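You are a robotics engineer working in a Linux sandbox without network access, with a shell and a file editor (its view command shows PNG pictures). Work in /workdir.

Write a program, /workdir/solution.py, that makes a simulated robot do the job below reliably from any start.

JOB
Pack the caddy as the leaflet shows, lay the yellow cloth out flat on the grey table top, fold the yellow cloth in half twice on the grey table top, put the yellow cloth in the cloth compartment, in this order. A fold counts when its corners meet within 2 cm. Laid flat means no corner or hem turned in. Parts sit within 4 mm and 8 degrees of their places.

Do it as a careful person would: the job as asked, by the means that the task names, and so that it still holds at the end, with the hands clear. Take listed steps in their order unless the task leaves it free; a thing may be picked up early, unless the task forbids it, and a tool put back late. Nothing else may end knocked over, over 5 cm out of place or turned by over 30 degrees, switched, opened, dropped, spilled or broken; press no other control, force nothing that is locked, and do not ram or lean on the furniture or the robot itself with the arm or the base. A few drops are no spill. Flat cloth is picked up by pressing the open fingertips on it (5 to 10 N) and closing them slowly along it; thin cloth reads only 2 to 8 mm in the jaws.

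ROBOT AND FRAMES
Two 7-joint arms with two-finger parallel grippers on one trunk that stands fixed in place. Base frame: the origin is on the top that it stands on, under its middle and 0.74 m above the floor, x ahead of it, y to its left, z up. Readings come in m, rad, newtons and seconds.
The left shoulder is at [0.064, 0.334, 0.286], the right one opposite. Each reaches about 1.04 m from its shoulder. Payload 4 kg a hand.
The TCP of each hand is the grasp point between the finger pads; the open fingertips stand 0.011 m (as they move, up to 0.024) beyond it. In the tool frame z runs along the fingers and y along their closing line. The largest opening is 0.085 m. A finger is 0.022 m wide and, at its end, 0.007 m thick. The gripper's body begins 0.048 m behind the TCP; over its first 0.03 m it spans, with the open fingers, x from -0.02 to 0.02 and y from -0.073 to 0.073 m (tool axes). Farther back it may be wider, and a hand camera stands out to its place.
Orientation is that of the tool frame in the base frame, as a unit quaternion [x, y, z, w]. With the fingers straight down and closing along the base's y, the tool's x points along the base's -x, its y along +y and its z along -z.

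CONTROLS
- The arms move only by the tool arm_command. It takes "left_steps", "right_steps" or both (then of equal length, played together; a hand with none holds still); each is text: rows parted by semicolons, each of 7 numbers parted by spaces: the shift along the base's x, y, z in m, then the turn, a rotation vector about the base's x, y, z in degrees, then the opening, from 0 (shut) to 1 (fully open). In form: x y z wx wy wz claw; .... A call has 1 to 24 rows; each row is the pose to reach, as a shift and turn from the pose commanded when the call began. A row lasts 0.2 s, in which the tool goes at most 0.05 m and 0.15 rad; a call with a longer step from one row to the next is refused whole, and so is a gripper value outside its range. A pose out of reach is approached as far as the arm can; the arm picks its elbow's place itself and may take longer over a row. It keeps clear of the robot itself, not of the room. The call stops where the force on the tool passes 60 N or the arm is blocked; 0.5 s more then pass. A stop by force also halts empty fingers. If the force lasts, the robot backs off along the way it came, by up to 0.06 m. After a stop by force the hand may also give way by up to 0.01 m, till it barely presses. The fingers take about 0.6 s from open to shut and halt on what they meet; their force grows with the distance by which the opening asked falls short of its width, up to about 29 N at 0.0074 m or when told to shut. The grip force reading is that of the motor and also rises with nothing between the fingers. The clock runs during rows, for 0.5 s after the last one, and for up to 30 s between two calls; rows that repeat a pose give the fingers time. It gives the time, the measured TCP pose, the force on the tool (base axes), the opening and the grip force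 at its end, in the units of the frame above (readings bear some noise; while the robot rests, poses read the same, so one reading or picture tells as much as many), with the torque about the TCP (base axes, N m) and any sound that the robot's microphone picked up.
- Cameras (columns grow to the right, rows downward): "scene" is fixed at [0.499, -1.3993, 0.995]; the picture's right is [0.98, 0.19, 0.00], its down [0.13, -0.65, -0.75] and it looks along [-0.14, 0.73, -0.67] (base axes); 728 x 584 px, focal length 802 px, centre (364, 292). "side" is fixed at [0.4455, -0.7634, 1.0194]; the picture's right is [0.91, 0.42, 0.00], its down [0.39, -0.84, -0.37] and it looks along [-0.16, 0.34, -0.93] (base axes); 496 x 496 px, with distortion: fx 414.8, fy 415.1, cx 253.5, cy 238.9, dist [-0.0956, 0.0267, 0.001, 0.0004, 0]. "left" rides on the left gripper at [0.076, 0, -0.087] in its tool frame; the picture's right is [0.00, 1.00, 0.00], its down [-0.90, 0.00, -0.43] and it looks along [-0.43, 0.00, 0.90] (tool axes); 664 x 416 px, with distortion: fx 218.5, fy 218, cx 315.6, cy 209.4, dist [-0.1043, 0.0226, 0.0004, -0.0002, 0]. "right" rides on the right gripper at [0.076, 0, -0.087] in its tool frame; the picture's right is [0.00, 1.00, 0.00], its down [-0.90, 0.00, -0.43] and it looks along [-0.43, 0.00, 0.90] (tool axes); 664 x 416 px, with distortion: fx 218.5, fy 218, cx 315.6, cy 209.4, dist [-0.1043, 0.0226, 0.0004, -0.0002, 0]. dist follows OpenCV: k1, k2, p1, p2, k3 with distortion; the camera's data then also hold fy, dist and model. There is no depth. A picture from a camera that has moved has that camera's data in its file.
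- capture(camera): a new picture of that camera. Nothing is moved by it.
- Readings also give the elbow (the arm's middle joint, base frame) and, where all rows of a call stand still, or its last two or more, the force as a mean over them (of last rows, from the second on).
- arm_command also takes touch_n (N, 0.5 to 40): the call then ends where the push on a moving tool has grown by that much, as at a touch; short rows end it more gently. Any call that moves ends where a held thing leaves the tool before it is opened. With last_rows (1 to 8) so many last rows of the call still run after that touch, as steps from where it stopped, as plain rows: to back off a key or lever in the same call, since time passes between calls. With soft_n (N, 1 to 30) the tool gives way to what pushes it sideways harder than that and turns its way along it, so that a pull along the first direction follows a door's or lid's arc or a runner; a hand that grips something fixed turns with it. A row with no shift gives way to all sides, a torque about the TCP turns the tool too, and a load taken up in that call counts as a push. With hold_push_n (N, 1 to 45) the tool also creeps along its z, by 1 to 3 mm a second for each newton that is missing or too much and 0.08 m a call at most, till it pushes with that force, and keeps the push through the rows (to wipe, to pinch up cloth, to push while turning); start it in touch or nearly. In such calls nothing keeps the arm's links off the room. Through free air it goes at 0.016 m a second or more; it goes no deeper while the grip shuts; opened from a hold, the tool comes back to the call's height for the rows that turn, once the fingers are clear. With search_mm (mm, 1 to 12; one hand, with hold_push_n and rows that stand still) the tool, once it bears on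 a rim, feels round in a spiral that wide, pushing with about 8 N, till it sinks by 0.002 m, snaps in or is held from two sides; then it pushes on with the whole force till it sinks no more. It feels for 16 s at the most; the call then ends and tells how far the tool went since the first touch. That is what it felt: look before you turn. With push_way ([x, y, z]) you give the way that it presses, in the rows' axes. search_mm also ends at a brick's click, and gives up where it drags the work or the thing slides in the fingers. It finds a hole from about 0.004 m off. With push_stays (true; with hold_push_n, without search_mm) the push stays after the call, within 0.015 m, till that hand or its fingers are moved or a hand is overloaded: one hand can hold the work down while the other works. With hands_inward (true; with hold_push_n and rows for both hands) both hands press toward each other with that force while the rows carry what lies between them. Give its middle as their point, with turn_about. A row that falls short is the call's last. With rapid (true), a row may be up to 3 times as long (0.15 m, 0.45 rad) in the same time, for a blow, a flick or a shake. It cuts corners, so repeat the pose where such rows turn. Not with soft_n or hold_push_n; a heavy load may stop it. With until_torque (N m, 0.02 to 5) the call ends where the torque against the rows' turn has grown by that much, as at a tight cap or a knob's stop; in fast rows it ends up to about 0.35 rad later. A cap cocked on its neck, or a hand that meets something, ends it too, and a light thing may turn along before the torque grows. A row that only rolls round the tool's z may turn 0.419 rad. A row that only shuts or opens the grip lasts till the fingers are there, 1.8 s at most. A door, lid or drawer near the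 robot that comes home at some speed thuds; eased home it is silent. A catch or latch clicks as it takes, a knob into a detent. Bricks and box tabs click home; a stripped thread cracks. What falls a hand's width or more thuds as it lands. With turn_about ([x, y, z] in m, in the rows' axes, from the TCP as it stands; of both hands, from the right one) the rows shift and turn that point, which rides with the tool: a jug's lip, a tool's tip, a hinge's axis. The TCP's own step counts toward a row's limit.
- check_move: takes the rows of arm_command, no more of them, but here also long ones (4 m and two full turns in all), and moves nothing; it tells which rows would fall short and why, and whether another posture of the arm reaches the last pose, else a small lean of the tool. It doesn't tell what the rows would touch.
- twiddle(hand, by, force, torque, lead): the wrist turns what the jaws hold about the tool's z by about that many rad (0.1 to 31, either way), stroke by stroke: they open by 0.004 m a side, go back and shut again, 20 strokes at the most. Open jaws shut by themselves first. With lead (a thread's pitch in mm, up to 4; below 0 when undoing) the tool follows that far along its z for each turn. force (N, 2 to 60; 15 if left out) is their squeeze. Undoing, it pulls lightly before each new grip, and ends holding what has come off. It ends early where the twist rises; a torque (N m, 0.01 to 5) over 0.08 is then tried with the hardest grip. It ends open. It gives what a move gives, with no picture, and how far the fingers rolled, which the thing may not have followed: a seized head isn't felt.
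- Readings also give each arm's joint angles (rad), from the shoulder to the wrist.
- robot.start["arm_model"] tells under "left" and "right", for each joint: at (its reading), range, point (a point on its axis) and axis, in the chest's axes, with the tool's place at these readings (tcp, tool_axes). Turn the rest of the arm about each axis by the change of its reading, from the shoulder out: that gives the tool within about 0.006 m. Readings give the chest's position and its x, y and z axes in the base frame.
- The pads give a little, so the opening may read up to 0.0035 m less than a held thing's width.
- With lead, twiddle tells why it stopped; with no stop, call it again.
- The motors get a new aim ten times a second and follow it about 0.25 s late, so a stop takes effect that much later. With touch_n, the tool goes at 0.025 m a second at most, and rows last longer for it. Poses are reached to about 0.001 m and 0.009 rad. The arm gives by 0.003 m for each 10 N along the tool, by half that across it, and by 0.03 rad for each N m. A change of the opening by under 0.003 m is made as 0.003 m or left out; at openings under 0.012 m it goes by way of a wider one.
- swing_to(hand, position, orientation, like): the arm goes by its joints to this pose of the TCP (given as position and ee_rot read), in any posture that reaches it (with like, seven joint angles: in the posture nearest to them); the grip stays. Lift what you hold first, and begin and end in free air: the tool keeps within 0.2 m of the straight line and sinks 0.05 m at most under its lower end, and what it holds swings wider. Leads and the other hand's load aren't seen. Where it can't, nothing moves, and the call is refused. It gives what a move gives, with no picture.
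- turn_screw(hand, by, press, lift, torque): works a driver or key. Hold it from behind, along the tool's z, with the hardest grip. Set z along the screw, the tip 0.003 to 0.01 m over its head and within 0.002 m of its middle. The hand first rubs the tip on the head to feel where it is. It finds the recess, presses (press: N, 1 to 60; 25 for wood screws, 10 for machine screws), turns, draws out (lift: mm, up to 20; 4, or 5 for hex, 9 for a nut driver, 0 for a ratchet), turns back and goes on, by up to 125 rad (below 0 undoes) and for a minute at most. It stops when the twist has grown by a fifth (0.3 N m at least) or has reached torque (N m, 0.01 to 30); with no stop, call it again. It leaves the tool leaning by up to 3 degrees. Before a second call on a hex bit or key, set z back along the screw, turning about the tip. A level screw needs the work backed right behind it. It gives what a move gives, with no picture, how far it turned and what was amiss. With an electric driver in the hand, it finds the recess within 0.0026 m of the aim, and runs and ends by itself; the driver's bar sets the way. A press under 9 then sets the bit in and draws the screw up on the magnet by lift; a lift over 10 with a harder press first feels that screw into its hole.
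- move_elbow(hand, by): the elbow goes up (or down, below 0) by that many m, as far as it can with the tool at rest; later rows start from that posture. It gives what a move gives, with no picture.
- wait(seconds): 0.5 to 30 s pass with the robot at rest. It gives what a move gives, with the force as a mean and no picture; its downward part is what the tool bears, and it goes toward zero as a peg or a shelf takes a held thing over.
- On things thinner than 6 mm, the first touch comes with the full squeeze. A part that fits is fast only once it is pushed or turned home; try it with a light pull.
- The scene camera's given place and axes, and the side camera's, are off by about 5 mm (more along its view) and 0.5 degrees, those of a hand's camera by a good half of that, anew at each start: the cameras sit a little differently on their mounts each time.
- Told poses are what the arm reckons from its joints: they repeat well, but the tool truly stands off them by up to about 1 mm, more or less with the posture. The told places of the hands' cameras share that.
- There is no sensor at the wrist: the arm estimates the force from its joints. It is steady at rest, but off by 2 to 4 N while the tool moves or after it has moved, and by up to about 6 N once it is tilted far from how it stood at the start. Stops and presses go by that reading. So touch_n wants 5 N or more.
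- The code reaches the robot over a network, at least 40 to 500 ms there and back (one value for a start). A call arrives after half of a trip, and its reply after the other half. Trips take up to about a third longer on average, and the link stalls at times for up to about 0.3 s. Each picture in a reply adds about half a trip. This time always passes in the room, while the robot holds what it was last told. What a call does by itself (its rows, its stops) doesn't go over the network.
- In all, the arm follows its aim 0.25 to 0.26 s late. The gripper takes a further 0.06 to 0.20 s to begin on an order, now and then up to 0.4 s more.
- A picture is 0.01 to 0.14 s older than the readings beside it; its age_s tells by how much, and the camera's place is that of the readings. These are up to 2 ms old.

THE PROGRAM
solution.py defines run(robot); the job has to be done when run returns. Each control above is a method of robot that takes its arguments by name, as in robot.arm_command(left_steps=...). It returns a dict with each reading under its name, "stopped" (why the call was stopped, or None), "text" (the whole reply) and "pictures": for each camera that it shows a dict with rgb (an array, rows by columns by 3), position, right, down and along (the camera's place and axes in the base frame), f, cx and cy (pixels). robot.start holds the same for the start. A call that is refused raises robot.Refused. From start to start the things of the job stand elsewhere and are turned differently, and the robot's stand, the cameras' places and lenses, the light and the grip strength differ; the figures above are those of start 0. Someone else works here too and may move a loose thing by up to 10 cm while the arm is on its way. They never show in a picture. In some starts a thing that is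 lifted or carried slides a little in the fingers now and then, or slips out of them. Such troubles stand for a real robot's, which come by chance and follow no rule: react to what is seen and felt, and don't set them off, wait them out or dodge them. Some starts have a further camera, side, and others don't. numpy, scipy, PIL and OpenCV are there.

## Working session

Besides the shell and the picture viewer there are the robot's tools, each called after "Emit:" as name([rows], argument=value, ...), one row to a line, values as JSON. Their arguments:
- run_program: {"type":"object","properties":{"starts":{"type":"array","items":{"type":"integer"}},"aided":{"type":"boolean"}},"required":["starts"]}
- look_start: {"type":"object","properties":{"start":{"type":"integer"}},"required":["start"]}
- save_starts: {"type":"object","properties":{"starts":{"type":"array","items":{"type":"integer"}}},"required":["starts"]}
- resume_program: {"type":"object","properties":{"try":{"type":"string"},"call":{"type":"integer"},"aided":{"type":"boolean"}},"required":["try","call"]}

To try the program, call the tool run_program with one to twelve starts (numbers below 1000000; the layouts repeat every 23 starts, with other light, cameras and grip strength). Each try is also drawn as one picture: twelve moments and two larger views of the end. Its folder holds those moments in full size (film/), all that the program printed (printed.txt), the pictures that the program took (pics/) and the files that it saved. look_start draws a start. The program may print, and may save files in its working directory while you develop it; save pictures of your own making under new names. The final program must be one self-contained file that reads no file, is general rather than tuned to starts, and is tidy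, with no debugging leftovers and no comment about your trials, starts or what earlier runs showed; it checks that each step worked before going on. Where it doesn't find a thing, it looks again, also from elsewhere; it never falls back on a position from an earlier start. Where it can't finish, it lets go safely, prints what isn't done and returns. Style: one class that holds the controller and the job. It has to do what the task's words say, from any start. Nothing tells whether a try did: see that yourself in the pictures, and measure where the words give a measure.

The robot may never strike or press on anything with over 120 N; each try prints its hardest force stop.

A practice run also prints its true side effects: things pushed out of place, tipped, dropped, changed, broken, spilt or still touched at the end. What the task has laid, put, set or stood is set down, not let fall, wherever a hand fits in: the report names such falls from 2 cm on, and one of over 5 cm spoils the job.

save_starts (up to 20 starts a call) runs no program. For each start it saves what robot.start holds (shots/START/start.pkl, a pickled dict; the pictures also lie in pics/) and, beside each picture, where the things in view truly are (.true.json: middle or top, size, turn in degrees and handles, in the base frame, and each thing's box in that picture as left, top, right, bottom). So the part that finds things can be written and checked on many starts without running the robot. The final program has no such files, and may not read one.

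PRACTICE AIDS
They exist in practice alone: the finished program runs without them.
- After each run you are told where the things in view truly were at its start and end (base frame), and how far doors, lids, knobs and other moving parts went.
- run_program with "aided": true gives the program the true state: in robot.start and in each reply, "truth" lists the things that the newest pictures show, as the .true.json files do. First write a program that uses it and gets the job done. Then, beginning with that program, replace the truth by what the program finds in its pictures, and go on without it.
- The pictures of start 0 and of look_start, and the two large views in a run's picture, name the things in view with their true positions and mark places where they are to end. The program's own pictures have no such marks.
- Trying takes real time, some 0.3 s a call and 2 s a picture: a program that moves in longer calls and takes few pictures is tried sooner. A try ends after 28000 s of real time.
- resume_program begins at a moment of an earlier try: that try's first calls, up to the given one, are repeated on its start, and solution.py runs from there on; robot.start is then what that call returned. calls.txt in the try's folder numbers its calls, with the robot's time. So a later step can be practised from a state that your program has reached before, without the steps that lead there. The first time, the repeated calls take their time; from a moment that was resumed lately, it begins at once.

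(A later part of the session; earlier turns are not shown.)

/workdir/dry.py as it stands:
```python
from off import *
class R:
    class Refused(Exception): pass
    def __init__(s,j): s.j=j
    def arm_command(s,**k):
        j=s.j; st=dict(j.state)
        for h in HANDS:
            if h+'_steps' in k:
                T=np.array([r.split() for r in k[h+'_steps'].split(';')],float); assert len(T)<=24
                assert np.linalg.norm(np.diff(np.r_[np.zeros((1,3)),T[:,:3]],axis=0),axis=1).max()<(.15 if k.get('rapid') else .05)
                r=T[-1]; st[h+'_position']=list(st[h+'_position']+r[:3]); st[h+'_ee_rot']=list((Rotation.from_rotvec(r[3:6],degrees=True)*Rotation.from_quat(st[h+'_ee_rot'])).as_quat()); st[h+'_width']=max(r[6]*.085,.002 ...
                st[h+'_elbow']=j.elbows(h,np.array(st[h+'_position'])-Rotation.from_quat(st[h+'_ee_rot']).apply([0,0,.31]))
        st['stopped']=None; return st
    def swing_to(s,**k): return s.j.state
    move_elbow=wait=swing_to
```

```bash
cd /workdir && cat src/d_sight.py src/e_room.py
```

```text
    # ---- Cameras ----

    def look(self, camera="right"):
        return self.view_of(self.robot.capture(camera=camera)["pictures"][camera], camera)

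    def view_of(self, picture, camera):
        """A picture with its camera's data as arrays."""
        view = {"rgb": np.asarray(picture["rgb"]), "camera": camera, "evidence": {},
                "origin": np.array(picture["position"], float),
                "axes": Rotation.from_matrix(
                    np.array([picture[key] for key in ("right", "down", "along")]).T).as_matrix(),
                "focal": np.array([picture["f"], picture.get("fy", picture["f"])]),
                "centre": np.array([picture["cx"], picture["cy"]]),
                "lens": np.array(picture.get("dist", [0] * 5), float)}
        view["free"] = self.past_fingers(view, camera)
        if camera not in self.grey:
            self.grey[camera] = self.table_grey(view)
        smooth = cv2.GaussianBlur(view["rgb"].astype(np.float32), (0, 0), 0.7)
        view["hsv"] = cv2.cvtColor(smooth / self.grey[camera], cv2.COLOR_RGB2HSV)
        return view

    def past_fingers(self, view, hand):
        """The pixels of a hand's picture that its own gripper leaves free."""
        half, reach = self.width(hand) / 2, tip_reach(self.width(hand))
        sections = [(0.012, half - 0.001, half + 0.009, reach + 0.001),
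                    (0.013, half - 0.001, half + 0.016, reach - 0.04),
                    (0.021, half * 0.6 - 0.008, half * 0.7 + 0.036, -0.045),
                    (0.032, -0.001, 0.075, -0.075)]
        turn = Rotation.from_quat(self.state[hand + "_ee_rot"])
        free = np.ones(view["rgb"].shape[:2], np.uint8)
        for side, pair in itertools.product((1, -1), zip(sections, sections[1:])):
            corners = [(sign * x, side * y, z) for x, *ys, z in pair for y in ys for sign in (1, -1)]
            pixels = self.project(view, self.state[hand + "_position"] + turn.apply(corners))
            cv2.fillConvexPoly(free, cv2.convexHull(pixels.astype(np.int32)), 0)
        free[int(0.83 * len(free)):] = 0
        return cv2.erode(free, np.ones((5, 5), np.uint8)).astype(np.float32)

    def table_grey(self, view):
        """The colour that the grey table has in a picture taken from above it."""
        height, width = view["free"].shape
        middle = view["rgb"][height // 8:height // 2, width // 5:-width // 5].reshape(-1, 3).astype(np.float32)
        return np.median(middle[np.ptp(middle, axis=1) < 0.25 * middle.max(1)], 0)

    def evidence(self, view, colour):
        """For each pixel, from -1 to 1, how well it shows a colour; 0 where the gripper hides it."""
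        if colour not in view["evidence"]:
            hue, saturation, value = cv2.split(view["hsv"])
            if colour == "dark":
                lead = np.minimum((0.6 - value) * 6, (0.4 - saturation) * 10)
            elif colour == "white":     # in its own shade, white is as grey as the table
                lead = np.minimum(np.maximum((value - 1.15) * 5, np.minimum((value - 0.7) * 4, 0) - 0.15),
                                  (0.25 - saturation) * 10)
            elif colour == "foam":
                lead = np.minimum(np.minimum(0.72 - value, value - 0.3), 0.2 - saturation) * 12
            else:
                wanted, tolerance, usual = COLOURS[colour]
                off = (hue - wanted + 180) % 360 - 180
                if wanted < 60:     # glare that fills the red channel turns warm colours yellower
                    off = np.where(view["rgb"][..., 0] > 245, off - np.clip(off, 0, 8), off)
                off = np.abs(off)
                lead = np.minimum((saturation / usual - 0.5) * 4, (1 - off / tolerance) * 4)
                lead = np.minimum(lead, (value - 0.2) * 10)
            if colour == "glass":               # the lens may mirror a lamp
                lead = np.maximum(lead, np.minimum((value - 1.1) * 4, 0.2))
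            if colour in ("green", "teal"):     # close the white lettering on the labels
                lead = cv2.morphologyEx(lead, cv2.MORPH_CLOSE, np.ones((7, 7), np.uint8))
            view["evidence"][colour] = np.clip(lead, -1, 1).astype(np.float32) * view["free"]
        return view["evidence"][colour]

    def eye(self, view):
        """Where a view was taken from, corrected for how the camera sits on its mount."""
        mount = self.mount.get(view["camera"], np.zeros(6))
        return (view["origin"] + view["axes"] @ mount[:3],
                view["axes"] @ Rotation.from_rotvec(mount[3:]).as_matrix())

    def project(self, view, points):
        origin, axes = self.eye(view)
        local = (np.asarray(points, float) - origin) @ axes
        depth = np.maximum(local[..., 2], 1e-6)
        x, y = np.clip(local[..., 0] / depth, -3, 3), np.clip(local[..., 1] / depth, -3, 3)
        k1, k2, p1, p2, k3 = view["lens"]
        r2 = x * x + y * y
        gain = 1 + r2 * (k1 + r2 * (k2 + r2 * k3))
        bent = np.stack([x * gain + 2 * p1 * x * y + p2 * (r2 + 2 * x * x),
                         y * gain + p1 * (r2 + 2 * y * y) + 2 * p2 * x * y], -1)
        return bent * view["focal"] + view["centre"]

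    def cast(self, view, pixels, height):
        """Where the rays through pixels meet a level plane."""
        origin, axes = self.eye(view)
        bent = (np.asarray(pixels, float).reshape(-1, 1, 2) - view["centre"]) / view["focal"]
        flat = cv2.undistortPointsIter(bent, np.eye(3), view["lens"], None, None,
                                       (cv2.TERM_CRITERIA_COUNT, 25, 0))[:, 0]
        rays = np.c_[flat, np.ones(len(flat))] @ axes.T
        return origin[:2] + rays[:, :2] * (height - origin[2]) / np.minimum(rays[:, 2:], -1e-3)

    def sample(self, view, image, points):
        """An image's values where a grid of points falls in it; zero outside."""
        pixels = self.project(view, points).astype(np.float32)
        return cv2.remap(image, pixels[..., 0], pixels[..., 1], cv2.INTER_LINEAR)

    def viewpoint(self, hand, target, height, yaw):
        """The pose from which a hand's camera has a spot on the table in the clear part of its picture."""
        place = np.asarray(target) + heading(yaw) * (0.076 - 0.14 * (height + 0.087))
        return self.unwound(hand, [*place, height, yaw, 0, 0, OPEN])

    # ---- Leaflet and caddy ----

    def find_leaflet(self, views, near=None):
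        """Place the leaflet by the lower and left edges of its face. Tells whether it was seen."""
        along = np.linspace(0.01, 0.4, 14)
        slope = np.linspace(0.01, 0.16, 10)

        def rim(inset):
            spots = np.r_[np.c_[along, np.full(14, inset)], np.c_[np.full(10, inset), slope]]
            rise = np.maximum(spots[:, 1], 0)
            return np.c_[spots[:, 0], spots[:, 1] - rise * (1 - np.sin(LEAFLET_LEAN)),
                         rise * np.cos(LEAFLET_LEAN)]

        spots = np.r_[rim(0.007), rim(-0.007)]
        signs = np.repeat((1, -1), len(spots) // 2) / len(spots)

        def score(frames):
            axes = heading(frames[:, 2]).T[:, None]
            flat = frames[:, None, :2] + spots[:, :1] * axes + spots[:, 1:2] * axes[..., ::-1] * (-1, 1)
            points = np.dstack([flat, np.broadcast_to(spots[:, 2], flat.shape[:2])])
            return sum(self.sample(view, self.evidence(view, "paper"), points) @ signs for view in views)

        if near is None:
            shifts = np.array(list(itertools.product(np.arange(-0.5, 0.2, 0.008), np.arange(0.06, 0.36, 0.008))))
            corners = placed(np.array([*self.caddy[:2], WALL[0] - np.pi / 2]), shifts)
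            frames = [level(corners, WALL[0] - np.pi / 2 + turn) for turn in np.arange(-0.3, 0.31, 0.04)]
            near = np.concatenate(frames)[np.concatenate([score(group) for group in frames]).argmax()]
        frame, value = climb(lambda trial: score(trial[None])[0], near, (0.004, 0.004, 0.02), 2)
        if value > 0.3:
            self.leaflet = frame
        return value > 0.3

    def room_distance(self, points):
        """How far points are from the leaning leaflet and from the wall behind it."""
        edge = heading(self.leaflet[2])
        offset, height = points[..., :2] - self.leaflet[:2], points[..., 2]
        along, back = offset @ edge, offset @ across(edge)
        beyond = np.stack([
            np.maximum(-along, along - LEAFLET_SIZE[0]),
            np.maximum(height * np.sin(LEAFLET_LEAN) - back * np.cos(LEAFLET_LEAN),
                       back - LEAFLET_SIZE[1]),
            height - LEAFLET_SIZE[2]], -1)
        return np.minimum(from_box(beyond), WALL[1] - points[..., :2] @ heading(WALL[0]))

    def in_caddy(self, points):
        """Points on the table in the caddy's own axes."""
        axis = heading(self.caddy[2])
        return (points - self.caddy[:2]) @ np.c_[axis, across(axis)]

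    def seat(self, name, frame=None):
        """Where a part's foot is once it is packed."""
        return level(placed(self.caddy if frame is None else frame, PARTS[name].hole[:2]), CADDY_FLOOR)

    def parts_over_caddy(self, held, frame=None):
        return [*held, *((name, self.seat(name, frame), UP) for name in self.packed)]

    def match_caddy(self, view, held, middle, reach, yaws, cell):
        """The caddy's frame that best fits the blue and the foam in a picture, and the share that fits."""
        half = int(0.21 / cell)
        span = np.arange(-half - int(reach / cell), half + int(reach / cell) + 1) * cell
        grid = np.dstack(np.meshgrid(span, span, indexing="ij"))
        shown = 1 - self.covered(view, self.parts_over_caddy(held))
        *maps, visible = (self.sample(view, image * shown, level(grid + middle, FOAM_TOP)) for image in (
            self.evidence(view, "blue"), self.evidence(view, "foam"), view["free"]))
        window = grid[len(span) // 2 - half:len(span) // 2 + half + 1,
                      len(span) // 2 - half:len(span) // 2 + half + 1]
        best = (-np.inf, None)
        for yaw in yaws:
            local = window @ np.c_[heading(yaw), across(heading(yaw))]
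            beyond = (np.abs(local) - CADDY_SIZE[:2] / 2).max(-1)
            foam = (beyond < -0.004) & (local[..., 0] > FOAM_FROM)
            holes = np.any([np.linalg.norm(local - part.hole[:2], axis=-1) < part.hole[2]
                            for part in PARTS.values()], 0)
            ring = (beyond > 0) & (beyond < 0.02)
            patterns = [1.0 * ((beyond < 0) & ~foam) - ring - (foam & ~holes),
                        1.0 * (foam & ~holes) - 0.5 * (foam & holes)]
            weight = np.abs(patterns).sum(0)
            blue, grey, seen = (cv2.matchTemplate(image, pattern.astype(np.float32), cv2.TM_CCORR)
                                for image, pattern in zip((*maps, visible), (*patterns, weight)))
            fit = (blue + grey) / (seen + 0.1 * weight.sum())
            if fit.max() > best[0]:
                shift = (np.array(np.unravel_index(fit.argmax(), fit.shape)) - len(fit) // 2) * cell
                best = fit.max(), np.array([*(middle + shift), yaw])
        return best[1], best[0]

    def find_caddy(self, view, held=()):
        """The caddy's frame to a few mm, or None: first where it stood, then all over the picture."""
        frame, share = self.caddy, 0
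        if frame is not None:
            frame, share = self.match_caddy(view, held, frame[:2], 0.012, frame[2] + np.arange(-2, 3) * 0.02, 0.002)
        if share < 0.55:
            middle = self.cast(view, view["centre"], 0)[0] if self.caddy is None else self.caddy[:2]
            rough, _ = self.match_caddy(view, held, middle, 0.3, np.radians(np.arange(0, 360, 5)), 0.006)
            frame, share = self.match_caddy(view, held, rough[:2], 0.012, rough[2] + np.arange(-3, 4) * 0.02, 0.002)
        return frame if share > 0.4 else None

    def hole_rims(self, view, frame, reach, hidden):
        """Pixels on the rims of the empty holes, with each one's hole."""
        image = cv2.GaussianBlur(np.log(view["rgb"].astype(np.float32) + 12), (0, 0), 0.7)
        offsets = np.arange(-reach, reach, 0.0002)
        found = []
        for name, part in PARTS.items():
            if name in self.packed:
                continue
            rays = circle(36)[:, None] * (part.hole[2] + offsets)[:, None]
            points = level(placed(frame, part.hole[:2] + rays), FOAM_TOP)
            slopes = np.linalg.norm(
                ndimage.gaussian_filter1d(self.sample(view, image, points), 2, 1, order=1), axis=2)
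            seen = self.sample(view, view["free"] * (1 - hidden), points).min(1) > 0.99
            for ray, slope in zip(points[seen], slopes[seen]):
                before, here, after = slope[:-2], slope[1:-1], slope[2:]
                peaks = np.flatnonzero((here > before) & (here >= after) & (here > 0.45 * slope.max()))
                if len(peaks):
                    k = peaks[-1]
                    share = 0.5 * (before[k] - after[k]) / (before[k] - 2 * here[k] + after[k])
                    found.append([*self.project(view, ray[k + 1] + share * (ray[1] - ray[0])), *part.hole])
        return np.reshape(found, (-1, 5))

    def rim_errors(self, view, frame, rims):
        spots = self.cast(view, rims[:, :2], FOAM_TOP)
        return np.linalg.norm(spots - placed(frame, rims[:, 2:4]), axis=1) - rims[:, 4]

    def gauge_caddy(self, view, held=(), tolerance=0.0006):
        """The caddy's frame from the rims of its empty holes, and those rims; None if they don't show."""
        frame = rough = self.find_caddy(view, held)
        if frame is None:
            return None, None
        hidden = self.covered(view, self.parts_over_caddy(held, frame))
        for reach in (0.004, 0.0014 + tolerance):
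            rims = self.hole_rims(view, frame, reach, hidden)
            if len(rims) < 14:
                return None, None
            frame = optimize.least_squares(
                lambda trial: np.r_[self.rim_errors(view, trial, rims), (trial - rough) * (0.05, 0.05, 0.02)],
                frame, loss="soft_l1", f_scale=tolerance / 2, x_scale=(1, 1, 10)).x
        sharp = np.abs(self.rim_errors(view, frame, rims)) < tolerance
        return (frame, rims[sharp]) if sharp.mean() > 0.6 else (None, None)

    def calibrate(self, views):
        """Find how the right camera sits on its mount from views of the holes from several sides."""
        def errors(values):
            self.mount["right"] = values[3:]
            return np.concatenate([self.rim_errors(view, values[:3], rims) for view, rims in sightings]
                                  + [values[3:] * np.repeat((0.7, 0.45), 3)])

        for tolerance in (0.004, 0.0012, 0.0006):
            sightings = [(view, self.gauge_caddy(view, tolerance=tolerance)[1]) for view in views]
            sightings = [(view, rims) for view, rims in sightings if rims is not None]
            if len(sightings) < 3:
                return False
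            values = optimize.least_squares(errors, np.r_[self.caddy, self.mount["right"]], x_scale="jac").x
            self.caddy, spread = values[:3], np.median(np.abs(errors(values)))
        return spread < 0.0004
```

```bash
cd /workdir && cat src/g_cloth.py src/h_flat.py src/z_tail.py
```

```text
    # ---- Seeing the cloth ----

    def see_cloth(self, height=0.34):
        """The cloth's outline on the table, anticlockwise, as points 2 mm apart, and a view of it."""
        self.rise(HANDS, HOVER)
        self.travel({"left": self.home("left")})
        spots = [np.median(self.cloth, 0), BENCH, *(BENCH + 0.25 * circle(5))]
        for _ in range(8):
            spot = spots.pop(0)
            span = np.arange(-0.4, 0.4, 0.001)
            grid = level(np.dstack(np.meshgrid(span, span)) + spot, 0.002)
            yellow = seen = 0
            for view in self.views_round(spot, height):
                yellow = yellow + self.sample(view, self.evidence(view, "yellow"), grid)
                seen = seen + self.sample(view, view["free"], grid)
                mask = cv2.morphologyEx((yellow > 0).astype(np.uint8), cv2.MORPH_OPEN, np.ones((3, 3), np.uint8))
                contour = max(cv2.findContours(mask, cv2.RETR_EXTERNAL, cv2.CHAIN_APPROX_NONE)[0],
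                              key=len, default=np.zeros((1, 1, 2), int))[:, 0]
                if len(contour) < 250:
                    break
                outline = grid[contour[:, 1], contour[:, 0], :2]
                if ndimage.minimum_filter(seen, 13)[contour[:, 1], contour[:, 0]].min() > 0.9:
                    self.cloth = evenly(ndimage.gaussian_filter1d(outline, 1.5, axis=0, mode="wrap"), 0.002)
                    return self.cloth, view
                if np.linalg.norm(outline.mean(0) - spot) > 0.1:
                    spots.insert(0, outline.mean(0))
                    break
            if not spots:
                break
        raise Unfinished("the cloth was not found")

    # ---- Handling cloth ----

    def pinch(self, poses, slides, force=8):
        """Press open fingertips on the cloth and shut them slowly while the hands slide as given."""
        self.rise(HANDS, HOVER)
        idle = {hand: self.home(hand) for hand in HANDS if hand not in poses}
        if not ((not idle or self.travel(idle))
                and self.travel({hand: raised(pose, HOVER - pose[2]) for hand, pose in poses.items()})):
            return False
        self.move({hand: [raised(pose, 0.015), raised(pose, 0.004)] for hand, pose in poses.items()}, 0.03)
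        self.play({hand: [self.pose(hand)] * 2 for hand in poses}, hold_push_n=force)
        count = int((min(pose[6] for pose in poses.values()) - 0.008) / 0.0036)
        paths = {}
        for hand, pose in poses.items():
            openings = np.r_[np.linspace(pose[6], 0.008, count + 1)[1:], 0]
            paths[hand] = np.tile(self.pose(hand), (len(openings), 1))
            paths[hand][:, :2] += np.outer(1 - openings / pose[6], slides[hand])
            paths[hand][:, 2] += tip_reach(openings) - tip_reach(pose[6])
            paths[hand][:, 6] = openings
        self.play(paths, hold_push_n=force)
        self.play({hand: [raised(self.pose(hand), 0.004)] * 2 for hand in poses})
        return all(self.width(hand) > 0.0008 for hand in poses)

    def let_go(self, hands, opening=0.03, slides=None):
        """Open and rise. With slides the fingertips press as they open, which smooths the pleats out."""
        shares = np.r_[0, 0, np.linspace(0, 1, 7)[1:]] if slides else np.array([0.5, 1, 1])
        paths = {}
        for hand in hands:
            paths[hand] = np.tile(self.pose(hand), (len(shares), 1))
            paths[hand][:, 6] = shares * opening
            if slides:
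                paths[hand][:, :2] += np.outer(shares, slides[hand])
        self.play(paths, **({"hold_push_n": 5} if slides else {}))
        self.rise(hands, HOVER)

    def track(self, hand, tips, yaws, opening, pitches):
        """Poses that take the fingertips along a line, pitched about the closing axis where needed."""
        pitches = np.asarray(pitches)
        poses = np.zeros((len(tips), len(pitches), 7))
        poses[..., 3] = yaws[:, None]
        poses[..., 4:6] = heading(yaws).T[:, None] * pitches[:, None]
        poses[0, :, 6] = opening
        turn = attitude(poses.reshape(-1, 7)).as_matrix().reshape(*poses.shape[:2], 3, 3)
        poses[..., :3] = tips[:, None] - turn[..., 2] * tip_reach(poses[..., 6:])
        poses[..., 2] += np.abs(np.sin(pitches)) * FINGER_WIDTH / 2
        poses = self.unwound(hand, poses)
        slack = self.slack(hand, poses.reshape(-1, 7)).reshape(poses.shape[:2])
        cost = 20 * np.maximum(0.02 - slack, 0) + 0.05 * np.abs(pitches)
        change = 0.15 * np.abs(pitches[:, None] - pitches) + np.maximum(
            np.abs(pitches[:, None] - pitches) - 0.2, 0)
        total, came_from = cost[0], []
        for row in cost[1:]:
            came_from.append((total + change).argmin(1))
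            total = (total + change).min(1) + row
        chosen = [total.argmin()]
        for links in came_from[::-1]:
            chosen.insert(0, links[chosen[0]])
        picked = np.arange(len(tips)), chosen
        return poses[picked], slack[picked].min(), total.min() / len(tips)

    def plan_hands(self, tips, yaws, openings, splay, flips):
        """The best poses for hands whose fingertips are to follow lines; each may be turned by the flips."""
        pitches = np.linspace(-0.6, 0.6, 9)
        options = []
        for hand in tips:
            options.append([])
            for flip in flips:
                allowed = pitches
                if splay:
                    outward = tips[hand][0, :2] - np.mean([line[0, :2] for line in tips.values()], 0)
                    allowed = np.arange(splay, 0.61, 0.1) * np.sign(heading(yaws[hand][0] + flip) @ outward)
                options[-1].append(self.track(hand, tips[hand], yaws[hand] + flip, openings[hand], allowed))
        plans = []
        for choice in itertools.product(*options):
            paths = {hand: option[0] for hand, option in zip(tips, choice)}
            margin = min(option[1] for option in choice)
            if len(paths) == 2:
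                margin = min(margin, self.apart(paths["left"], paths["right"]).min())
            plans.append((min(margin, 0.02) - 0.02 * sum(option[2] for option in choice), margin, paths))
        return max(plans, key=lambda plan: plan[0])

    def lay_lines(self, grips, centre, depth, place, turned, forward, drag=0.0, floor=0.0, lifted=0.0):
        """Fingertip lines and yaws that lift cloth by grips and draw it down on the table.

        The grips' middle ends at the place, moving in the direction forward, after they have
        been turned about it. The cloth hangs by the depth below them; its hem is first swept along the table by the drag.
        """
        held = {hand: grip.point + grip.slide for hand, grip in grips.items()}
        middle = np.mean(list(held.values()), 0)
        top = max(depth + 0.04 + floor, lifted)
        halfway = place - forward * (depth + drag) / 2
        keys = [] if lifted else [(middle, 0, 0.05), ((middle + centre) / 2, 0, top * 0.55), (centre, 0, top)]
        keys += [(centre + (halfway - centre) * share, turned * share, top)
                 for share in np.linspace(0, 1, 2 + int(abs(turned) / 0.2))[1:]]
        keys += [(place - forward * back, turned, floor + height) for back, height in (
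            (depth + drag - 0.015, top - floor), (depth + drag - 0.015, depth - 0.02), (depth - 0.035, depth - 0.085),
            (0.055, 0.03), (0.02, 0.008), (0, 0.003))]
        tips, yaws = {}, {}
        for hand, point in held.items():
            tips[hand] = np.array([[*grips[hand].point, lifted]] + [
                [*placed(np.r_[spot, turn], 0.99 * (point - middle)), height] for spot, turn, height in keys])
            yaws[hand] = angle_of(across(grips[hand].closing)) + np.array([0] + [key[1] for key in keys])
        return tips, yaws

    def plan_lay(self, grips, centre, shape, drags=(0,), crosswise=True, splay=0.0, sequel=None, lifted=0.0, flip=False):
        """Choose hands and a free place on the table for lifting the cloth by grips and laying it down.

        The cloth comes to lie behind the grips, on the side where its centre is now. The shape lists
        points of the laid cloth, sideways and back from the grips, with the room each needs. If the
        cloth is lifted already, the grips are those of the left and the right hand.
        """
        points, depth = np.array([grip.point for grip in grips]), shape[:, 1].max()
        middle = points.mean(0)
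        forward = unit(middle - centre)
        if len(grips) == 2:
            forward = across(unit(points[1] - points[0]))
            forward *= np.sign(forward @ (middle - centre)) * (-1 if flip else 1)
        shifts = np.array(list(itertools.product(np.arange(-0.06, 0.08, 0.01), np.arange(-0.1, 0.09, 0.02))))
        candidates = []
        for angle, drag in itertools.product(np.radians(np.arange(0, 360, 15)), drags):
            ahead = heading(angle)
            turned = (angle - angle_of(forward) + np.pi) % (2 * np.pi) - np.pi
            if lifted and abs(turned) > 0.8:
                continue
            places = BENCH + shifts + ahead * depth / 2
            swept = np.r_[shape, shape[shape[:, 1] == depth] * (1, 1, 0) + (0, drag, 0)]
            outline = places[:, None] + swept[:, :1] * across(ahead) - swept[:, 1:2] * ahead
            room = np.min([self.distance(level(outline, height)) - need
                           for height, need in ((0.0, 0.005), (0.09, swept[:, 2]))], (0, 2))
            worth = (np.minimum(room, 0) + 0.3 * np.clip(room, 0, 0.02) - 0.06 * np.linalg.norm(shifts, axis=1)
                     - 0.002 * abs(turned) - 0.015 * ahead[1 if crosswise else 0] ** 2 + 0.25 * drag)
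            candidates += [(worth[k], places[k], ahead, turned, drag) for k in np.argsort(-worth)[:9:4]]
        best = None
        for worth, place, ahead, turned, drag in sorted(candidates, key=lambda item: -item[0])[:40]:
            if best and worth + 0.02 < best[0] + 0.003:
                break
            worth += sequel(place, ahead) if sequel else 0
            for hands in [HANDS] if lifted else itertools.permutations(HANDS, len(grips)):
                shared = dict(zip(hands, grips))
                tips, yaws = self.lay_lines(shared, centre, depth, place, turned, ahead, drag, lifted=lifted)
                if len(hands) == 2 and min(tips["left"][:, 1] - tips["right"][:, 1]) < -0.06:
                    continue
                score, margin, paths = self.plan_hands(
                    tips, yaws, {hand: grip.opening for hand, grip in shared.items()}, splay,
                    (0,) if lifted else (0, np.pi))
                if best is None or worth + score > best[0]:
                    best = worth + score, {"paths": paths, "grips": shared, "margin": margin, "drag": drag,
                                           "place": place, "forward": ahead, "turned": turned}
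        if best is None or best[1]["margin"] < -0.003:
            return None
        hovering = {hand: raised(path[0], HOVER - path[0][2]) for hand, path in best[1]["paths"].items()}
        return best[1] if lifted or self.route({hand: self.home(hand) for hand in HANDS}, hovering) else None

    def follow(self, plan, part, step):
        """Follow some of a plan's poses. A call ends early where the cloth leaves a hand; the rest still follows."""
        paths = {hand: path[part] for hand, path in plan["paths"].items()}
        if not self.move(paths, step):
            self.move({hand: path[-1] for hand, path in paths.items()}, step)
        return all(self.width(hand) > 0.0005 for hand in paths)

    def lay(self, plan, spread=False):
        """Draw lifted cloth down on a plan's place and let go. Tells whether the grips held."""
        self.follow(plan, -6, 0.03)
        held = self.follow(plan, slice(-5, None), 0.022)
        self.cloth = (plan["place"] - plan["forward"] * 0.14)[None]
        slides = {hand: -placed(np.r_[0, 0, plan["turned"]], grip.slide) for hand, grip in plan["grips"].items()}
        self.let_go(list(plan["paths"]), 0.04, slides if spread and held else None)
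        return held

    def stances(self, hand, start, end):
        """The best pairs of poses that put shut fingertips on the table at both ends of a line, with their margins."""
        leans = np.r_[[(0, 0)], 0.25 * circle(8), 0.5 * circle(8)]
        paths = np.array([self.unwound(hand, [tip_pose(level(point, 0), yaw, lean) for point in (start, end)])
                          for yaw in angle_of(end - start) + np.arange(4) * np.pi / 2 for lean in leans])
        slack = self.slack(hand, paths.reshape(-1, 7)).reshape(-1, 2).min(1)
        best = np.argsort(0.01 * np.linalg.norm(paths[:, 0, 4:6], axis=1) - np.minimum(slack, 0.02))[:20]
        return zip(paths[best], slack[best])

    def stroke(self, hold, start, end, force=4):
        """Hold the cloth down at a point with one hand while the other's fingertips stroke it."""
        plans = []
        for holder, stroker in itertools.permutations(HANDS):
            for pair in itertools.product(self.stances(holder, hold, hold), self.stances(stroker, start, end)):
                paths = {holder: pair[0][0], stroker: pair[1][0]}
                margin = min(pair[0][1], pair[1][1], self.apart(paths["left"], paths["right"]).min() - 0.01)
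                plans.append((min(margin, 0.015) - 0.005 * sum(np.linalg.norm(path[0, 4:6]) for path in paths.values()), paths))
        score, paths = max(plans, key=lambda plan: plan[0])
        holder, stroker = paths
        self.rise(HANDS, HOVER)
        if score < -0.005 or not self.travel({hand: raised(path[0], HOVER - path[0][2]) for hand, path in paths.items()}):
            return False
        self.move({hand: [raised(path[0], 0.015), raised(path[0], 0.004)] for hand, path in paths.items()}, 0.03)
        self.play({holder: [self.pose(holder)] * 2}, hold_push_n=15, push_stays=True)
        self.play({stroker: [self.pose(stroker)] * 2}, hold_push_n=force)
        self.move({stroker: self.pose(stroker) + paths[stroker][1] - paths[stroker][0]}, 0.01, hold_push_n=force)
        self.rise(HANDS, HOVER)
        return True

    # ---- Laying the cloth flat ----

    def tip_grip(self, corner):
        """A grip across a corner of any shape."""
        inward = heading(angle_of(corner.edges[0]) + corner.angle / 2)
        return Grip(corner.point + 0.022 * inward, across(inward), 0.04, np.zeros(2))

    def corner_grip(self, corner, other):
        """A grip on a corner that, where it can, pleats the edge toward another corner and turns nothing in."""
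        which = np.argmax(corner.edges @ (other.point - corner.point))
        edge = corner.edges[which]
        if abs(corner.angle - np.pi / 2) > 0.4 or edge @ unit(other.point - corner.point) < 0.9:
            return self.tip_grip(corner)
        inward = across(edge) * (1 - 2 * which)
        return Grip(corner.point + (0.007 + self.W / 2) * edge + 0.012 * inward, edge, self.W, self.W / 2 * edge)

    def hanging_shape(self, span):
        """The outline that the cloth is laid down in from grips so far apart, with the room each point needs."""
        if span == 0:
            return np.array([(0, 0, 0.06), (0.07, 0.2, 0.01), (-0.07, 0.2, 0.01), (0.07, 0.3, 0.01),
                             (-0.07, 0.3, 0.01), (0, 0.39, 0.06)])
        if span > 0.31:
            return np.array([(0.2, 0, 0.05), (-0.2, 0, 0.05), (0, 0, 0.01), (0.1, 0.1, 0.01),
                             (-0.1, 0.1, 0.01), (0, 0.2, 0.06)])
        return np.array([(side * CLOTH_SIDE / 4, back * (CLOTH_SIDE - 0.01) / 4, 0.05 if abs(side) == 2 and back % 4 == 0 else 0.01)
                         for side in range(-2, 3) for back in range(5)])

    def plan_airing(self, corners, centre, flip=False):
        """A plan to lift the cloth by one corner or two and to lay it down again."""
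        if len(corners) == 1:
            grip = self.tip_grip(corners[0])
            return self.plan_lay([grip], grip.point - 0.1 * across(grip.closing), self.hanging_shape(0), crosswise=False)
        grips = [self.corner_grip(*pair) for pair in (corners, corners[::-1])]
        line = grips[1].point - grips[0].point
        side = across(unit(line))
        aside = (centre - grips[0].point) @ side
        centres = [centre] if abs(aside) > 0.04 else [centre + (sign * 0.005 - aside) * side for sign in (1, -1)]
        plans = [self.plan_lay(grips, spot, self.hanging_shape(np.linalg.norm(line)), self.DRAGS, flip=flip) for spot in centres]
        return max(filter(None, plans), key=lambda plan: min(plan["margin"], 0.015) + 0.005 * plan["forward"][0],
                   default=None)

    def stretch(self, plan):
        """Draw the hands apart till the cloth between them is taut, and plan anew how to lay it down."""
        poses = {hand: self.pose(hand) for hand in HANDS}
        line = (tip_of(poses["left"]) - tip_of(poses["right"]))[:2]
        ways = {hand: np.r_[sign * unit(line), np.zeros(5)] for hand, sign in zip(HANDS, (1, -1))}
        steps = np.arange(0.002, max(0.38 - np.linalg.norm(line), 0.006) / 2, 0.002)
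        paths = {hand: poses[hand] + np.outer(steps, ways[hand]) for hand in HANDS}
        count = max(np.r_[np.minimum(*(self.slack(hand, paths[hand]) for hand in HANDS)) > 0, False].argmin(), 1)
        self.play({hand: path[:count] for hand, path in paths.items()}, touch_n=6)
        self.move({hand: self.pose(hand) - 0.004 * ways[hand] for hand in HANDS})
        tips = np.array([tip_of(self.pose(hand)) for hand in HANDS])
        grips = [Grip(tip[:2] - placed(np.r_[0, 0, plan["turned"]], plan["grips"][hand].slide),
                      -across(heading(self.pose(hand)[3])), 0.0, placed(np.r_[0, 0, plan["turned"]], plan["grips"][hand].slide))
                 for hand, tip in zip(HANDS, tips)]
        self.span = np.linalg.norm(tips[0] - tips[1])
        return self.plan_lay(grips, tips[:, :2].mean(0) - 0.01 * plan["forward"], self.hanging_shape(self.span), self.DRAGS,
                             lifted=tips[:, 2].mean()) or plan

    def air(self, plan):
        """Lift the cloth, stretch it if both hands hold it, and lay it down. Tells whether the grips held."""
        hands = list(plan["paths"])
        if not self.pinch({hand: path[0] for hand, path in plan["paths"].items()},
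                          {hand: grip.slide for hand, grip in plan["grips"].items()}):
            self.let_go(hands, 0.04)
            return False
        if self.follow(plan, slice(1, -6), 0.03) and len(hands) == 2:
            plan = self.stretch(plan)
            self.follow(plan, slice(1, -6), 0.03)
        self.plan = plan
        self.released = np.array([tip_of(path[-1])[:2] for path in plan["paths"].values()])
        return self.lay(plan, spread=True)

    def rate_corner(self, view, outline, corner):
        """The log of the chance that a corner of the outline is one of the cloth's own, lying alone.

        Such a corner is smooth, stands out from the heap and casts no shadow on the table.
        """
        span = np.arange(-0.06, 0.0601, 0.001)
        offsets = np.dstack(np.meshgrid(span, span))
        reach = np.linalg.norm(offsets, axis=2)
        light = np.log(self.sample(view, view["rgb"][..., :2].sum(2, np.float32), level(corner.point + offsets, 0.002)) + 5)
        cloth = cv2.fillPoly(np.zeros(reach.shape, np.uint8), [np.int32(1000 * (outline - corner.point) + 60.5)], 1)
        inside, outside = ndimage.distance_transform_edt(cloth) > 3.5, ndimage.distance_transform_edt(1 - cloth)
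        rim, table = (outside > 3) & (outside < 7) & (reach < 0.03), (outside > 18) & (outside < 28) & (reach < 0.05)
        shadow = np.median(light[table]) - np.median(light[rim])
        smooth = ndimage.gaussian_filter(light * inside, 2) / (ndimage.gaussian_filter(inside * 1.0, 2) + 1e-6)
        rough = np.log(np.hypot(*np.gradient(smooth))[inside & (reach < 0.05)].mean() + 0.001) + 4.4
        odds = (0.6 - 13 * np.clip(shadow, 0, 0.3) - 1.6 * rough + 3 * np.clip(np.pi / 2 - corner.angle, -0.3, 0.3)
                + 12 * (min(np.linalg.norm(corner.point - middle_of(outline)), 0.18) - 0.13) + 10 * (min(*corner.lengths, 0.1) - 0.03))
        return -np.logaddexp(0, -np.nan_to_num(odds, nan=-3)) - 0.1 * rough

    def beside(self, outline, corner, way):
        """A spot on the outline a little way from a corner, as a corner to grip."""
        index = np.linalg.norm(outline - corner.point, axis=1).argmin() + 30 * way
        behind, point, ahead = outline[(index + np.array([-10, 0, 10])) % len(outline)]
        edges = np.array([unit(ahead - point), unit(behind - point)])
        return Corner(point, edges, np.zeros(2), (angle_of(edges[1]) - angle_of(edges[0])) % (2 * np.pi))

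    def choices(self, view, outline, stuck):
        """The corners to lift the cloth by, one or two at a time, with the most promising first."""
        share = area_of(outline) / CLOTH_SIDE ** 2
        rated = [(self.rate_corner(view, outline, corner), corner) for corner in corners_of(outline)]
        options = [(rate - 1 - (len(self.released) == 1) - 20 * max(share - 0.45, 0) + 5 * stuck, [corner]) for rate, corner in rated]
        for (rate, corner), (other_rate, other) in itertools.combinations(sorted(rated, key=lambda item: -item[0]), 2):
            line = other.point - corner.point
            length = np.linalg.norm(line)
            worth = rate + other_rate
            again = [np.linalg.norm(self.released - end.point, axis=1).min(initial=1) < 0.06 for end in (corner, other)]
            worth -= 0.15 * sum(again) + (1.5 if share < 0.6 else 0.6) * (all(again) and len(self.released) == 2)
            if length > 0.32:
                options += [(worth - 0.7 - 20 * max(share - 0.5, 0), [corner, self.beside(outline, other, way)]) for way in (1, -1)]
            elif length > 0.12:
                sides = (outline - corner.point) @ across(unit(line))
                bulge = min(sides.max(), -sides.min())
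                options.append((worth + 1.5 * np.exp(-((length - CLOTH_SIDE) / 0.035) ** 2 - (bulge / 0.03) ** 2), [corner, other]))
        return [option[1] for option in sorted(options, key=lambda option: self.dice.normal(0, 0.1) - option[0])]


def run(robot):
    Job(robot).run()
```

```bash
cd /workdir && cat aid.py lab.py solution.py sv.py dryrun.py
```

```text
"""dev subclass: logging, truth"""
import sys, time, pickle, traceback
from core import *
import core
np.set_printoptions(precision=3,suppress=True,linewidth=200)
class Tap:
    def __init__(s,robot,job): s._r=robot; s._j=job; s.start=robot.start; s.Refused=robot.Refused; s.n=0
    def __getattr__(s,k):
        f=getattr(s._r,k)
        def g(**kw):
            t=time.time(); r=f(**kw); s.n+=1; j=s._j
            if 'truth' in r and k=='capture': j.truth.update({a['name']:a for a in r['truth']})
            if k=='capture':
                c=kw['camera']; j.shots.append(dict(cam=c,tag=j.tag,pic=r['pictures'][c],truth=r.get('truth'),n=s.n,mount=j.mount.get(c,np.zeros(6)).copy(),read={a:b for a,b in j.state.items() if a not in('pictures','truth','arm_model','text')},marks=[]))
                cl={a['name']:a for a in r.get('truth') or []}.get('yellow cloth')
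                j.log(f'[{s.n}] cap {len(j.shots)-1} {c} {j.tag}',cl and (cl['own_corners'],cl['lies_open']) or '')
            elif 'left_position' in r:
                for h in HANDS:
                    if h+'_steps' in kw or kw.get('hand')==h:
                        j.log(f"[{s.n}] {k[:5] if k!='arm_command' else ''} t={r['time']:.0f} rt={time.time()-t:.0f} {h[0]} n={kw.get(h+'_steps','').count(';')+1} p={r[h+'_position']} F={r[h+'_wrist_force']} w={r[h+'_width']} g={r[h+'_grip_force']} q={np.round(r[h+'_joint angles'],1).tolist()} ev={(r[h+'_elbow'][0]+r[h+'_elbow'][1])*.707:.2f} {str(r['stopped'] or '')[:100]}")
            return r
        return g
class Dev(Job):
    def __init__(s,robot):
        s.LOG=open('log.txt','w'); s.shots=[]; s.tag=''; s.truth={a['name']:a for a in robot.start.get('truth') or []}
        st=dict(robot.start)
        if 'arm_model' not in st:
            S=pickle.load(open('/workdir/shots/1/start.pkl','rb')); st['arm_model']=S['arm_model']; st['chest position']=S['chest position']
        t=Tap(robot,s); t.start=st
        Job.__init__(s,t)
        for h in HANDS:
            if st[h+'_grip_force']>8: s.opening[h]=0.0
    def log(s,*a): print(*a,file=s.LOG,flush=True)
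    def note(s,*a): s.log('##',*a)
    def cap(s,c,tag): s.tag=tag; v=s.look(c); s.tag=''; return v
    def own(s): return np.array(s.truth['yellow cloth']['own_corners'])[:,:2]
    def dump(s): pickle.dump(s.shots,open('shots.pkl','wb'))
def main(robot,job,cls=Dev):
    d=cls(robot)
    try: job(d)
    except Exception: traceback.print_exc()
    d.dump()
def true_room(d,T):
    l=T['leaflet']; ex=heading(np.radians(l['yaw'])); c=np.array(l['centre'][:2])-ex*.21-across(ex)*.0965
    d.leaflet=np.r_[c,np.radians(l['yaw'])]
    cd=T['optics caddy']; d.caddy=np.array([*cd['centre'][:2],np.radians(cd['yaw'])])
def layout(k):
    import json
    T={}
    for c in('scene','left','right','side'):
        for t in json.load(open(f'/workdir/shots/{k%23}/pics/000_{c}.true.json'))['things']: T[t['name']]=t
    return T
def my_start():
    import os,re
    return int(re.search(r'start(\d+)',os.getcwd()).group(1))
"""cloth experiments"""
from aid import *
def next_exp():
    import os
    q=open('/workdir/queue.txt').read().split()
    open('/workdir/queue.txt','w').write(' '.join(q[1:])); print('EXP',q[0]); return q[0]
def corners(d,tag,cam='scene'):
    d.tag=tag; r=d.robot.capture(camera=cam); d.tag=''
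    c=d.truth['yellow cloth']; C=np.array(c['own_corners'])
    print(tag,np.round(C*1000).astype(int).tolist(),c['lies_open'],'w',[round(d.width(h)*1000,1) for h in HANDS]); return C
def spec(point,closing,w,slide=(0,0),lean=(0,0),flip=False,roll=0):
    """point: where the fingers' middle starts"""
    yaw=angle_of(closing)-np.pi/2+np.pi*flip
    p=tip_pose([*point,0],yaw,np.array(lean)+np.array(closing)*roll,w)
    return p,np.array(slide,float)
def gather(d,specs,force=7,step=0.0036,tag=None,travel=True):
    poses={h:d.unwound(h,s[0]) for h,s in specs.items()}
    if travel:
        assert d.travel({h:raised(p,.07) for h,p in poses.items()}),'travel'
    d.move({h:raised(p,.003) for h,p in poses.items()})
    n=max(int((p[6]-.008)/step) for p in poses.values()); paths={}
    for h,p in poses.items():
        ws=np.r_[p[6],p[6],np.linspace(p[6],.008,n+1)[1:],0]; q=np.tile(d.pose(h),(len(ws),1)); q[:,6]=ws
        q[:,:2]+=np.outer(1-ws/p[6],specs[h][1]); q[:,2]+=tip_reach(ws)-tip_reach(p[6]); paths[h]=q
    d.play({h:q[:2] for h,q in paths.items()},hold_push_n=force)
    for h,q in paths.items(): q[:,2]+=d.pose(h)[2]-q[0,2]
    d.play({h:q[2:] for h,q in paths.items()},hold_push_n=force)
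    print('shut',[round(d.width(h)*1000,1) for h in specs],end=' ')
    d.play({h:[raised(d.pose(h),.002)]*2 for h in specs})
    print([round(d.width(h)*1000,1) for h in specs])
def follow(d,base,keys,fwd,step=0.022):
    return d.move({h:np.array([p+[*(fwd*a),z,0,0,0,0] for a,z in keys]) for h,p in base.items()},step)
def look_at(d,c,tag,z=.22,yaw=0):
    d.rise(HANDS,.15)
    d.travel({'left':d.home('left'),'right':d.viewpoint('right',c,z,yaw)}); return corners(d,tag,'right')
def spread(C):
    D=np.linalg.norm(C[:,None,:2]-C[None,:,:2],axis=2); print('max corner gap',round(D.max()*1000))
def see(d,tag):
    d.tag=tag; o,v=d.see_cloth(); d.tag=''; d.shots[-1]['outline']=o
    print(f"{tag} a{area_of(o)/.285**2:.2f}",end=' ')
    return o,v
def sweep(d,plan,keys,step=.022,rapid=False):
    """keys: back,height,tilt (left hand higher)"""
    tips={}; yaws={}; now={h:tip_of(d.pose(h)) for h in HANDS}; mid=(now['left']+now['right'])/2; f=plan['forward']
    half=np.linalg.norm(now['left']-now['right'])/2; side=across(f)*np.sign(across(f)@(now['left']-mid)[:2])
    for h,sg in zip(HANDS,(1,-1)):
        tips[h]=np.array([now[h]]+[[*(plan['place']-f*b+sg*side*np.sqrt(half**2-t*t/4)),z+sg*t/2] for b,z,t in keys]); yaws[h]=np.full(len(keys)+1,d.pose(h)[3])
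    sc,m,p=d.plan_hands(tips,yaws,dict.fromkeys(HANDS,0),0,(0,))
    if m<0: print('margin',round(m,3),end=' ')
    p={h:q[1:] for h,q in p.items()}
    return d.move(p,step,**({'rapid':True} if rapid else {}))
def finish(d,plan):
    d.cloth=(plan["place"]-plan["forward"]*0.14)[None]
    d.let_go(HANDS,.04,{h:-placed(np.r_[0,0,plan["turned"]],g.slide) for h,g in plan["grips"].items()})
def hoist(d,plan):
    d.pinch({h:p[0] for h,p in plan["paths"].items()},{h:g.slide for h,g in plan["grips"].items()})
    d.follow(plan,slice(1,-6),.03); plan=d.stretch(plan); d.follow(plan,slice(1,-6),.03); return plan
import sys; sys.path.insert(0,'/workdir')
from lab import *
class D(Dev):
    def lay(s,plan,**k):
        s.tag='hang'; s.robot.capture(camera='scene'); s.tag=''; return Dev.lay(s,plan,**k)
def job(d):
    d.survey(); rng=np.random.default_rng(my_start()); hist=[]; N=11
    for i in range(N+1):
        o,v=see(d,f'S{i}'); a=area_of(o)/.285**2; hist.append(a); shot=d.shots[-1]
        if i==N: break
        d.W=.036; d.DRAGS=(.02,.05,.08,.11); flip=False
        if a>.7:
            d.W=(.026,.036)[rng.integers(2)]; flip=rng.random()<.2
            if rng.random()<.25: d.DRAGS=(.03,)
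        stuck=a<.6 and len(hist)>2 and max(hist[-2:])<hist[-3]+.05
        if stuck: hist=[]
        for n,pick in enumerate(d.choices(v,o,stuck)[:8]):
            plan=d.plan_airing(pick,middle_of(o),flip)
            if plan: break
        C=d.own(); ids=''.join(str(np.linalg.norm(C-k.point,axis=1).argmin()) if np.linalg.norm(C-k.point,axis=1).min()<.02 else '-' for k in pick)
        shot['grips']=list(plan['grips'].values()); d.span=0; d.plan=plan
        r=d.air(plan); p=d.plan; shot['act']=dict(W=d.W,flip=flip,drag=p['drag'],f=p['forward'],ok=r,span=d.span)
        print(f"[{ids}]w{d.W*1000:.0f} s{d.span*100:.0f} f{np.degrees(angle_of(p['forward'])):.0f} d{p['drag']*100:.0f}"+' flip'*flip,'' if r else 'FAIL',end='| ')
def run(robot): main(robot,job,D)
"""sv.py cols size run[/start][:regex] : rectified top views of the shots that carry an outline, with true corners and grips"""
import sys,re,glob
from off import *
J=job(); ims=[];lab=[]; N=int(sys.argv[2]); cols=int(sys.argv[1])
for a in sys.argv[3:]:
    r,pat=(a+':').split(':')[:2]; r=r.split('/')
    for rr in sorted(sum([glob.glob(f'runs/{r[0]}_start{k}') for k in (r[1].split(',') if len(r)>1 else ['*'])],[])):
        S=pickle.load(open(rr+'/shots.pkl','rb')); n0=len(ims)
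        for i,s in enumerate(S):
            if 'outline' not in s or not re.search(pat,s['tag']+f'#{i}'): continue
            o=s['outline']; c=(o.min(0)+o.max(0))/2; R=max(.13,(o.max(0)-o.min(0)).max()/2+.02)
            J.mount[s['cam']]=s['mount']; v=view(J,s)
            sp=np.linspace(R,-R,N); G=np.dstack(np.meshgrid(sp,sp,indexing='ij'))+c
            im=J.sample(v,v['rgb'],level(G,0.003))
            P=lambda p:tuple(np.round((R-(np.array(p)[:2]-c)[::-1])/(2*R)*(N-1)).astype(int).tolist())
            cl={t['name']:t for t in s['truth'] or []}.get('yellow cloth')
            if cl:
                for k,p in enumerate(cl['own_corners']): cv2.circle(im,P(p),2,(255,0,0),-1); cv2.putText(im,str(k),P(p),0,.4,(255,0,0),1)
            for g in s.get('grips',[]):
                cv2.line(im,P(g.point-g.closing*g.opening/2),P(g.point+g.closing*g.opening/2),(0,0,255),1)
            ims.append(im); lab.append(f"{rr[5:8]}/{rr[14:]}:{i} {s['tag']}")
        if len(sys.argv)==4 and not pat:
            while len(ims)%cols: ims.append(np.zeros((N,N,3),np.uint8)); lab.append('')
save('v/a.png',montage(ims,cols,lab))
"""dry run of solution.py: kinematic robot, stored cloth pictures. usage: dryrun.py start run/start:index ..."""
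import os,sys,copy
from ca import *
import dry,aid,solution
from aid import true_room
st=int(sys.argv[1]); ST=[]
for a in sys.argv[2:]:
    r,ix=a.split(':'); S=shots(r.replace('/','_start')); ST+=[S[int(i)] for i in ix.split(',')]
class Rob(dry.R):
    start=Fake(st).start
    def capture(s,camera): return {'pictures':{camera:ST[0]['pic']},'truth':ST[0]['truth']}
    def arm_command(s,**k):
        r=dry.R.arm_command(s,**k); r.pop('truth',None); return r
rob=Rob(None); it=itertools.cycle(ST)
def survey(d): true_room(d,layout(st)); rob.j=d; d.cloth=np.array([[.15,-.18]]); d.rise(HANDS,.36); d.go_home()
def see(d,*a,**k):
    s=next(it); keep=d.state; d.state=s['read']; d.mount['right']=s['mount']; v=d.view_of(s['pic'],'right'); d.state=keep
    d.rise(HANDS,HOVER); d.go_home(); d.truth.update(tr(s)); d.shots.append(dict(s)); d.cloth=s['outline']; return s['outline'],v
_i=aid.Dev.__init__
def init(d,r): _i(d,r); rob.j=d
aid.Dev.__init__=init
core.Job.survey=survey; core.Job.see_cloth=see; core.Job.pack_part=lambda *a,**k:True; core.Job.pack=lambda *a,**k:True
os.makedirs(f'/tmp/dry_start{st}',exist_ok=True); os.chdir(f'/tmp/dry_start{st}'); solution.run(rob)
```

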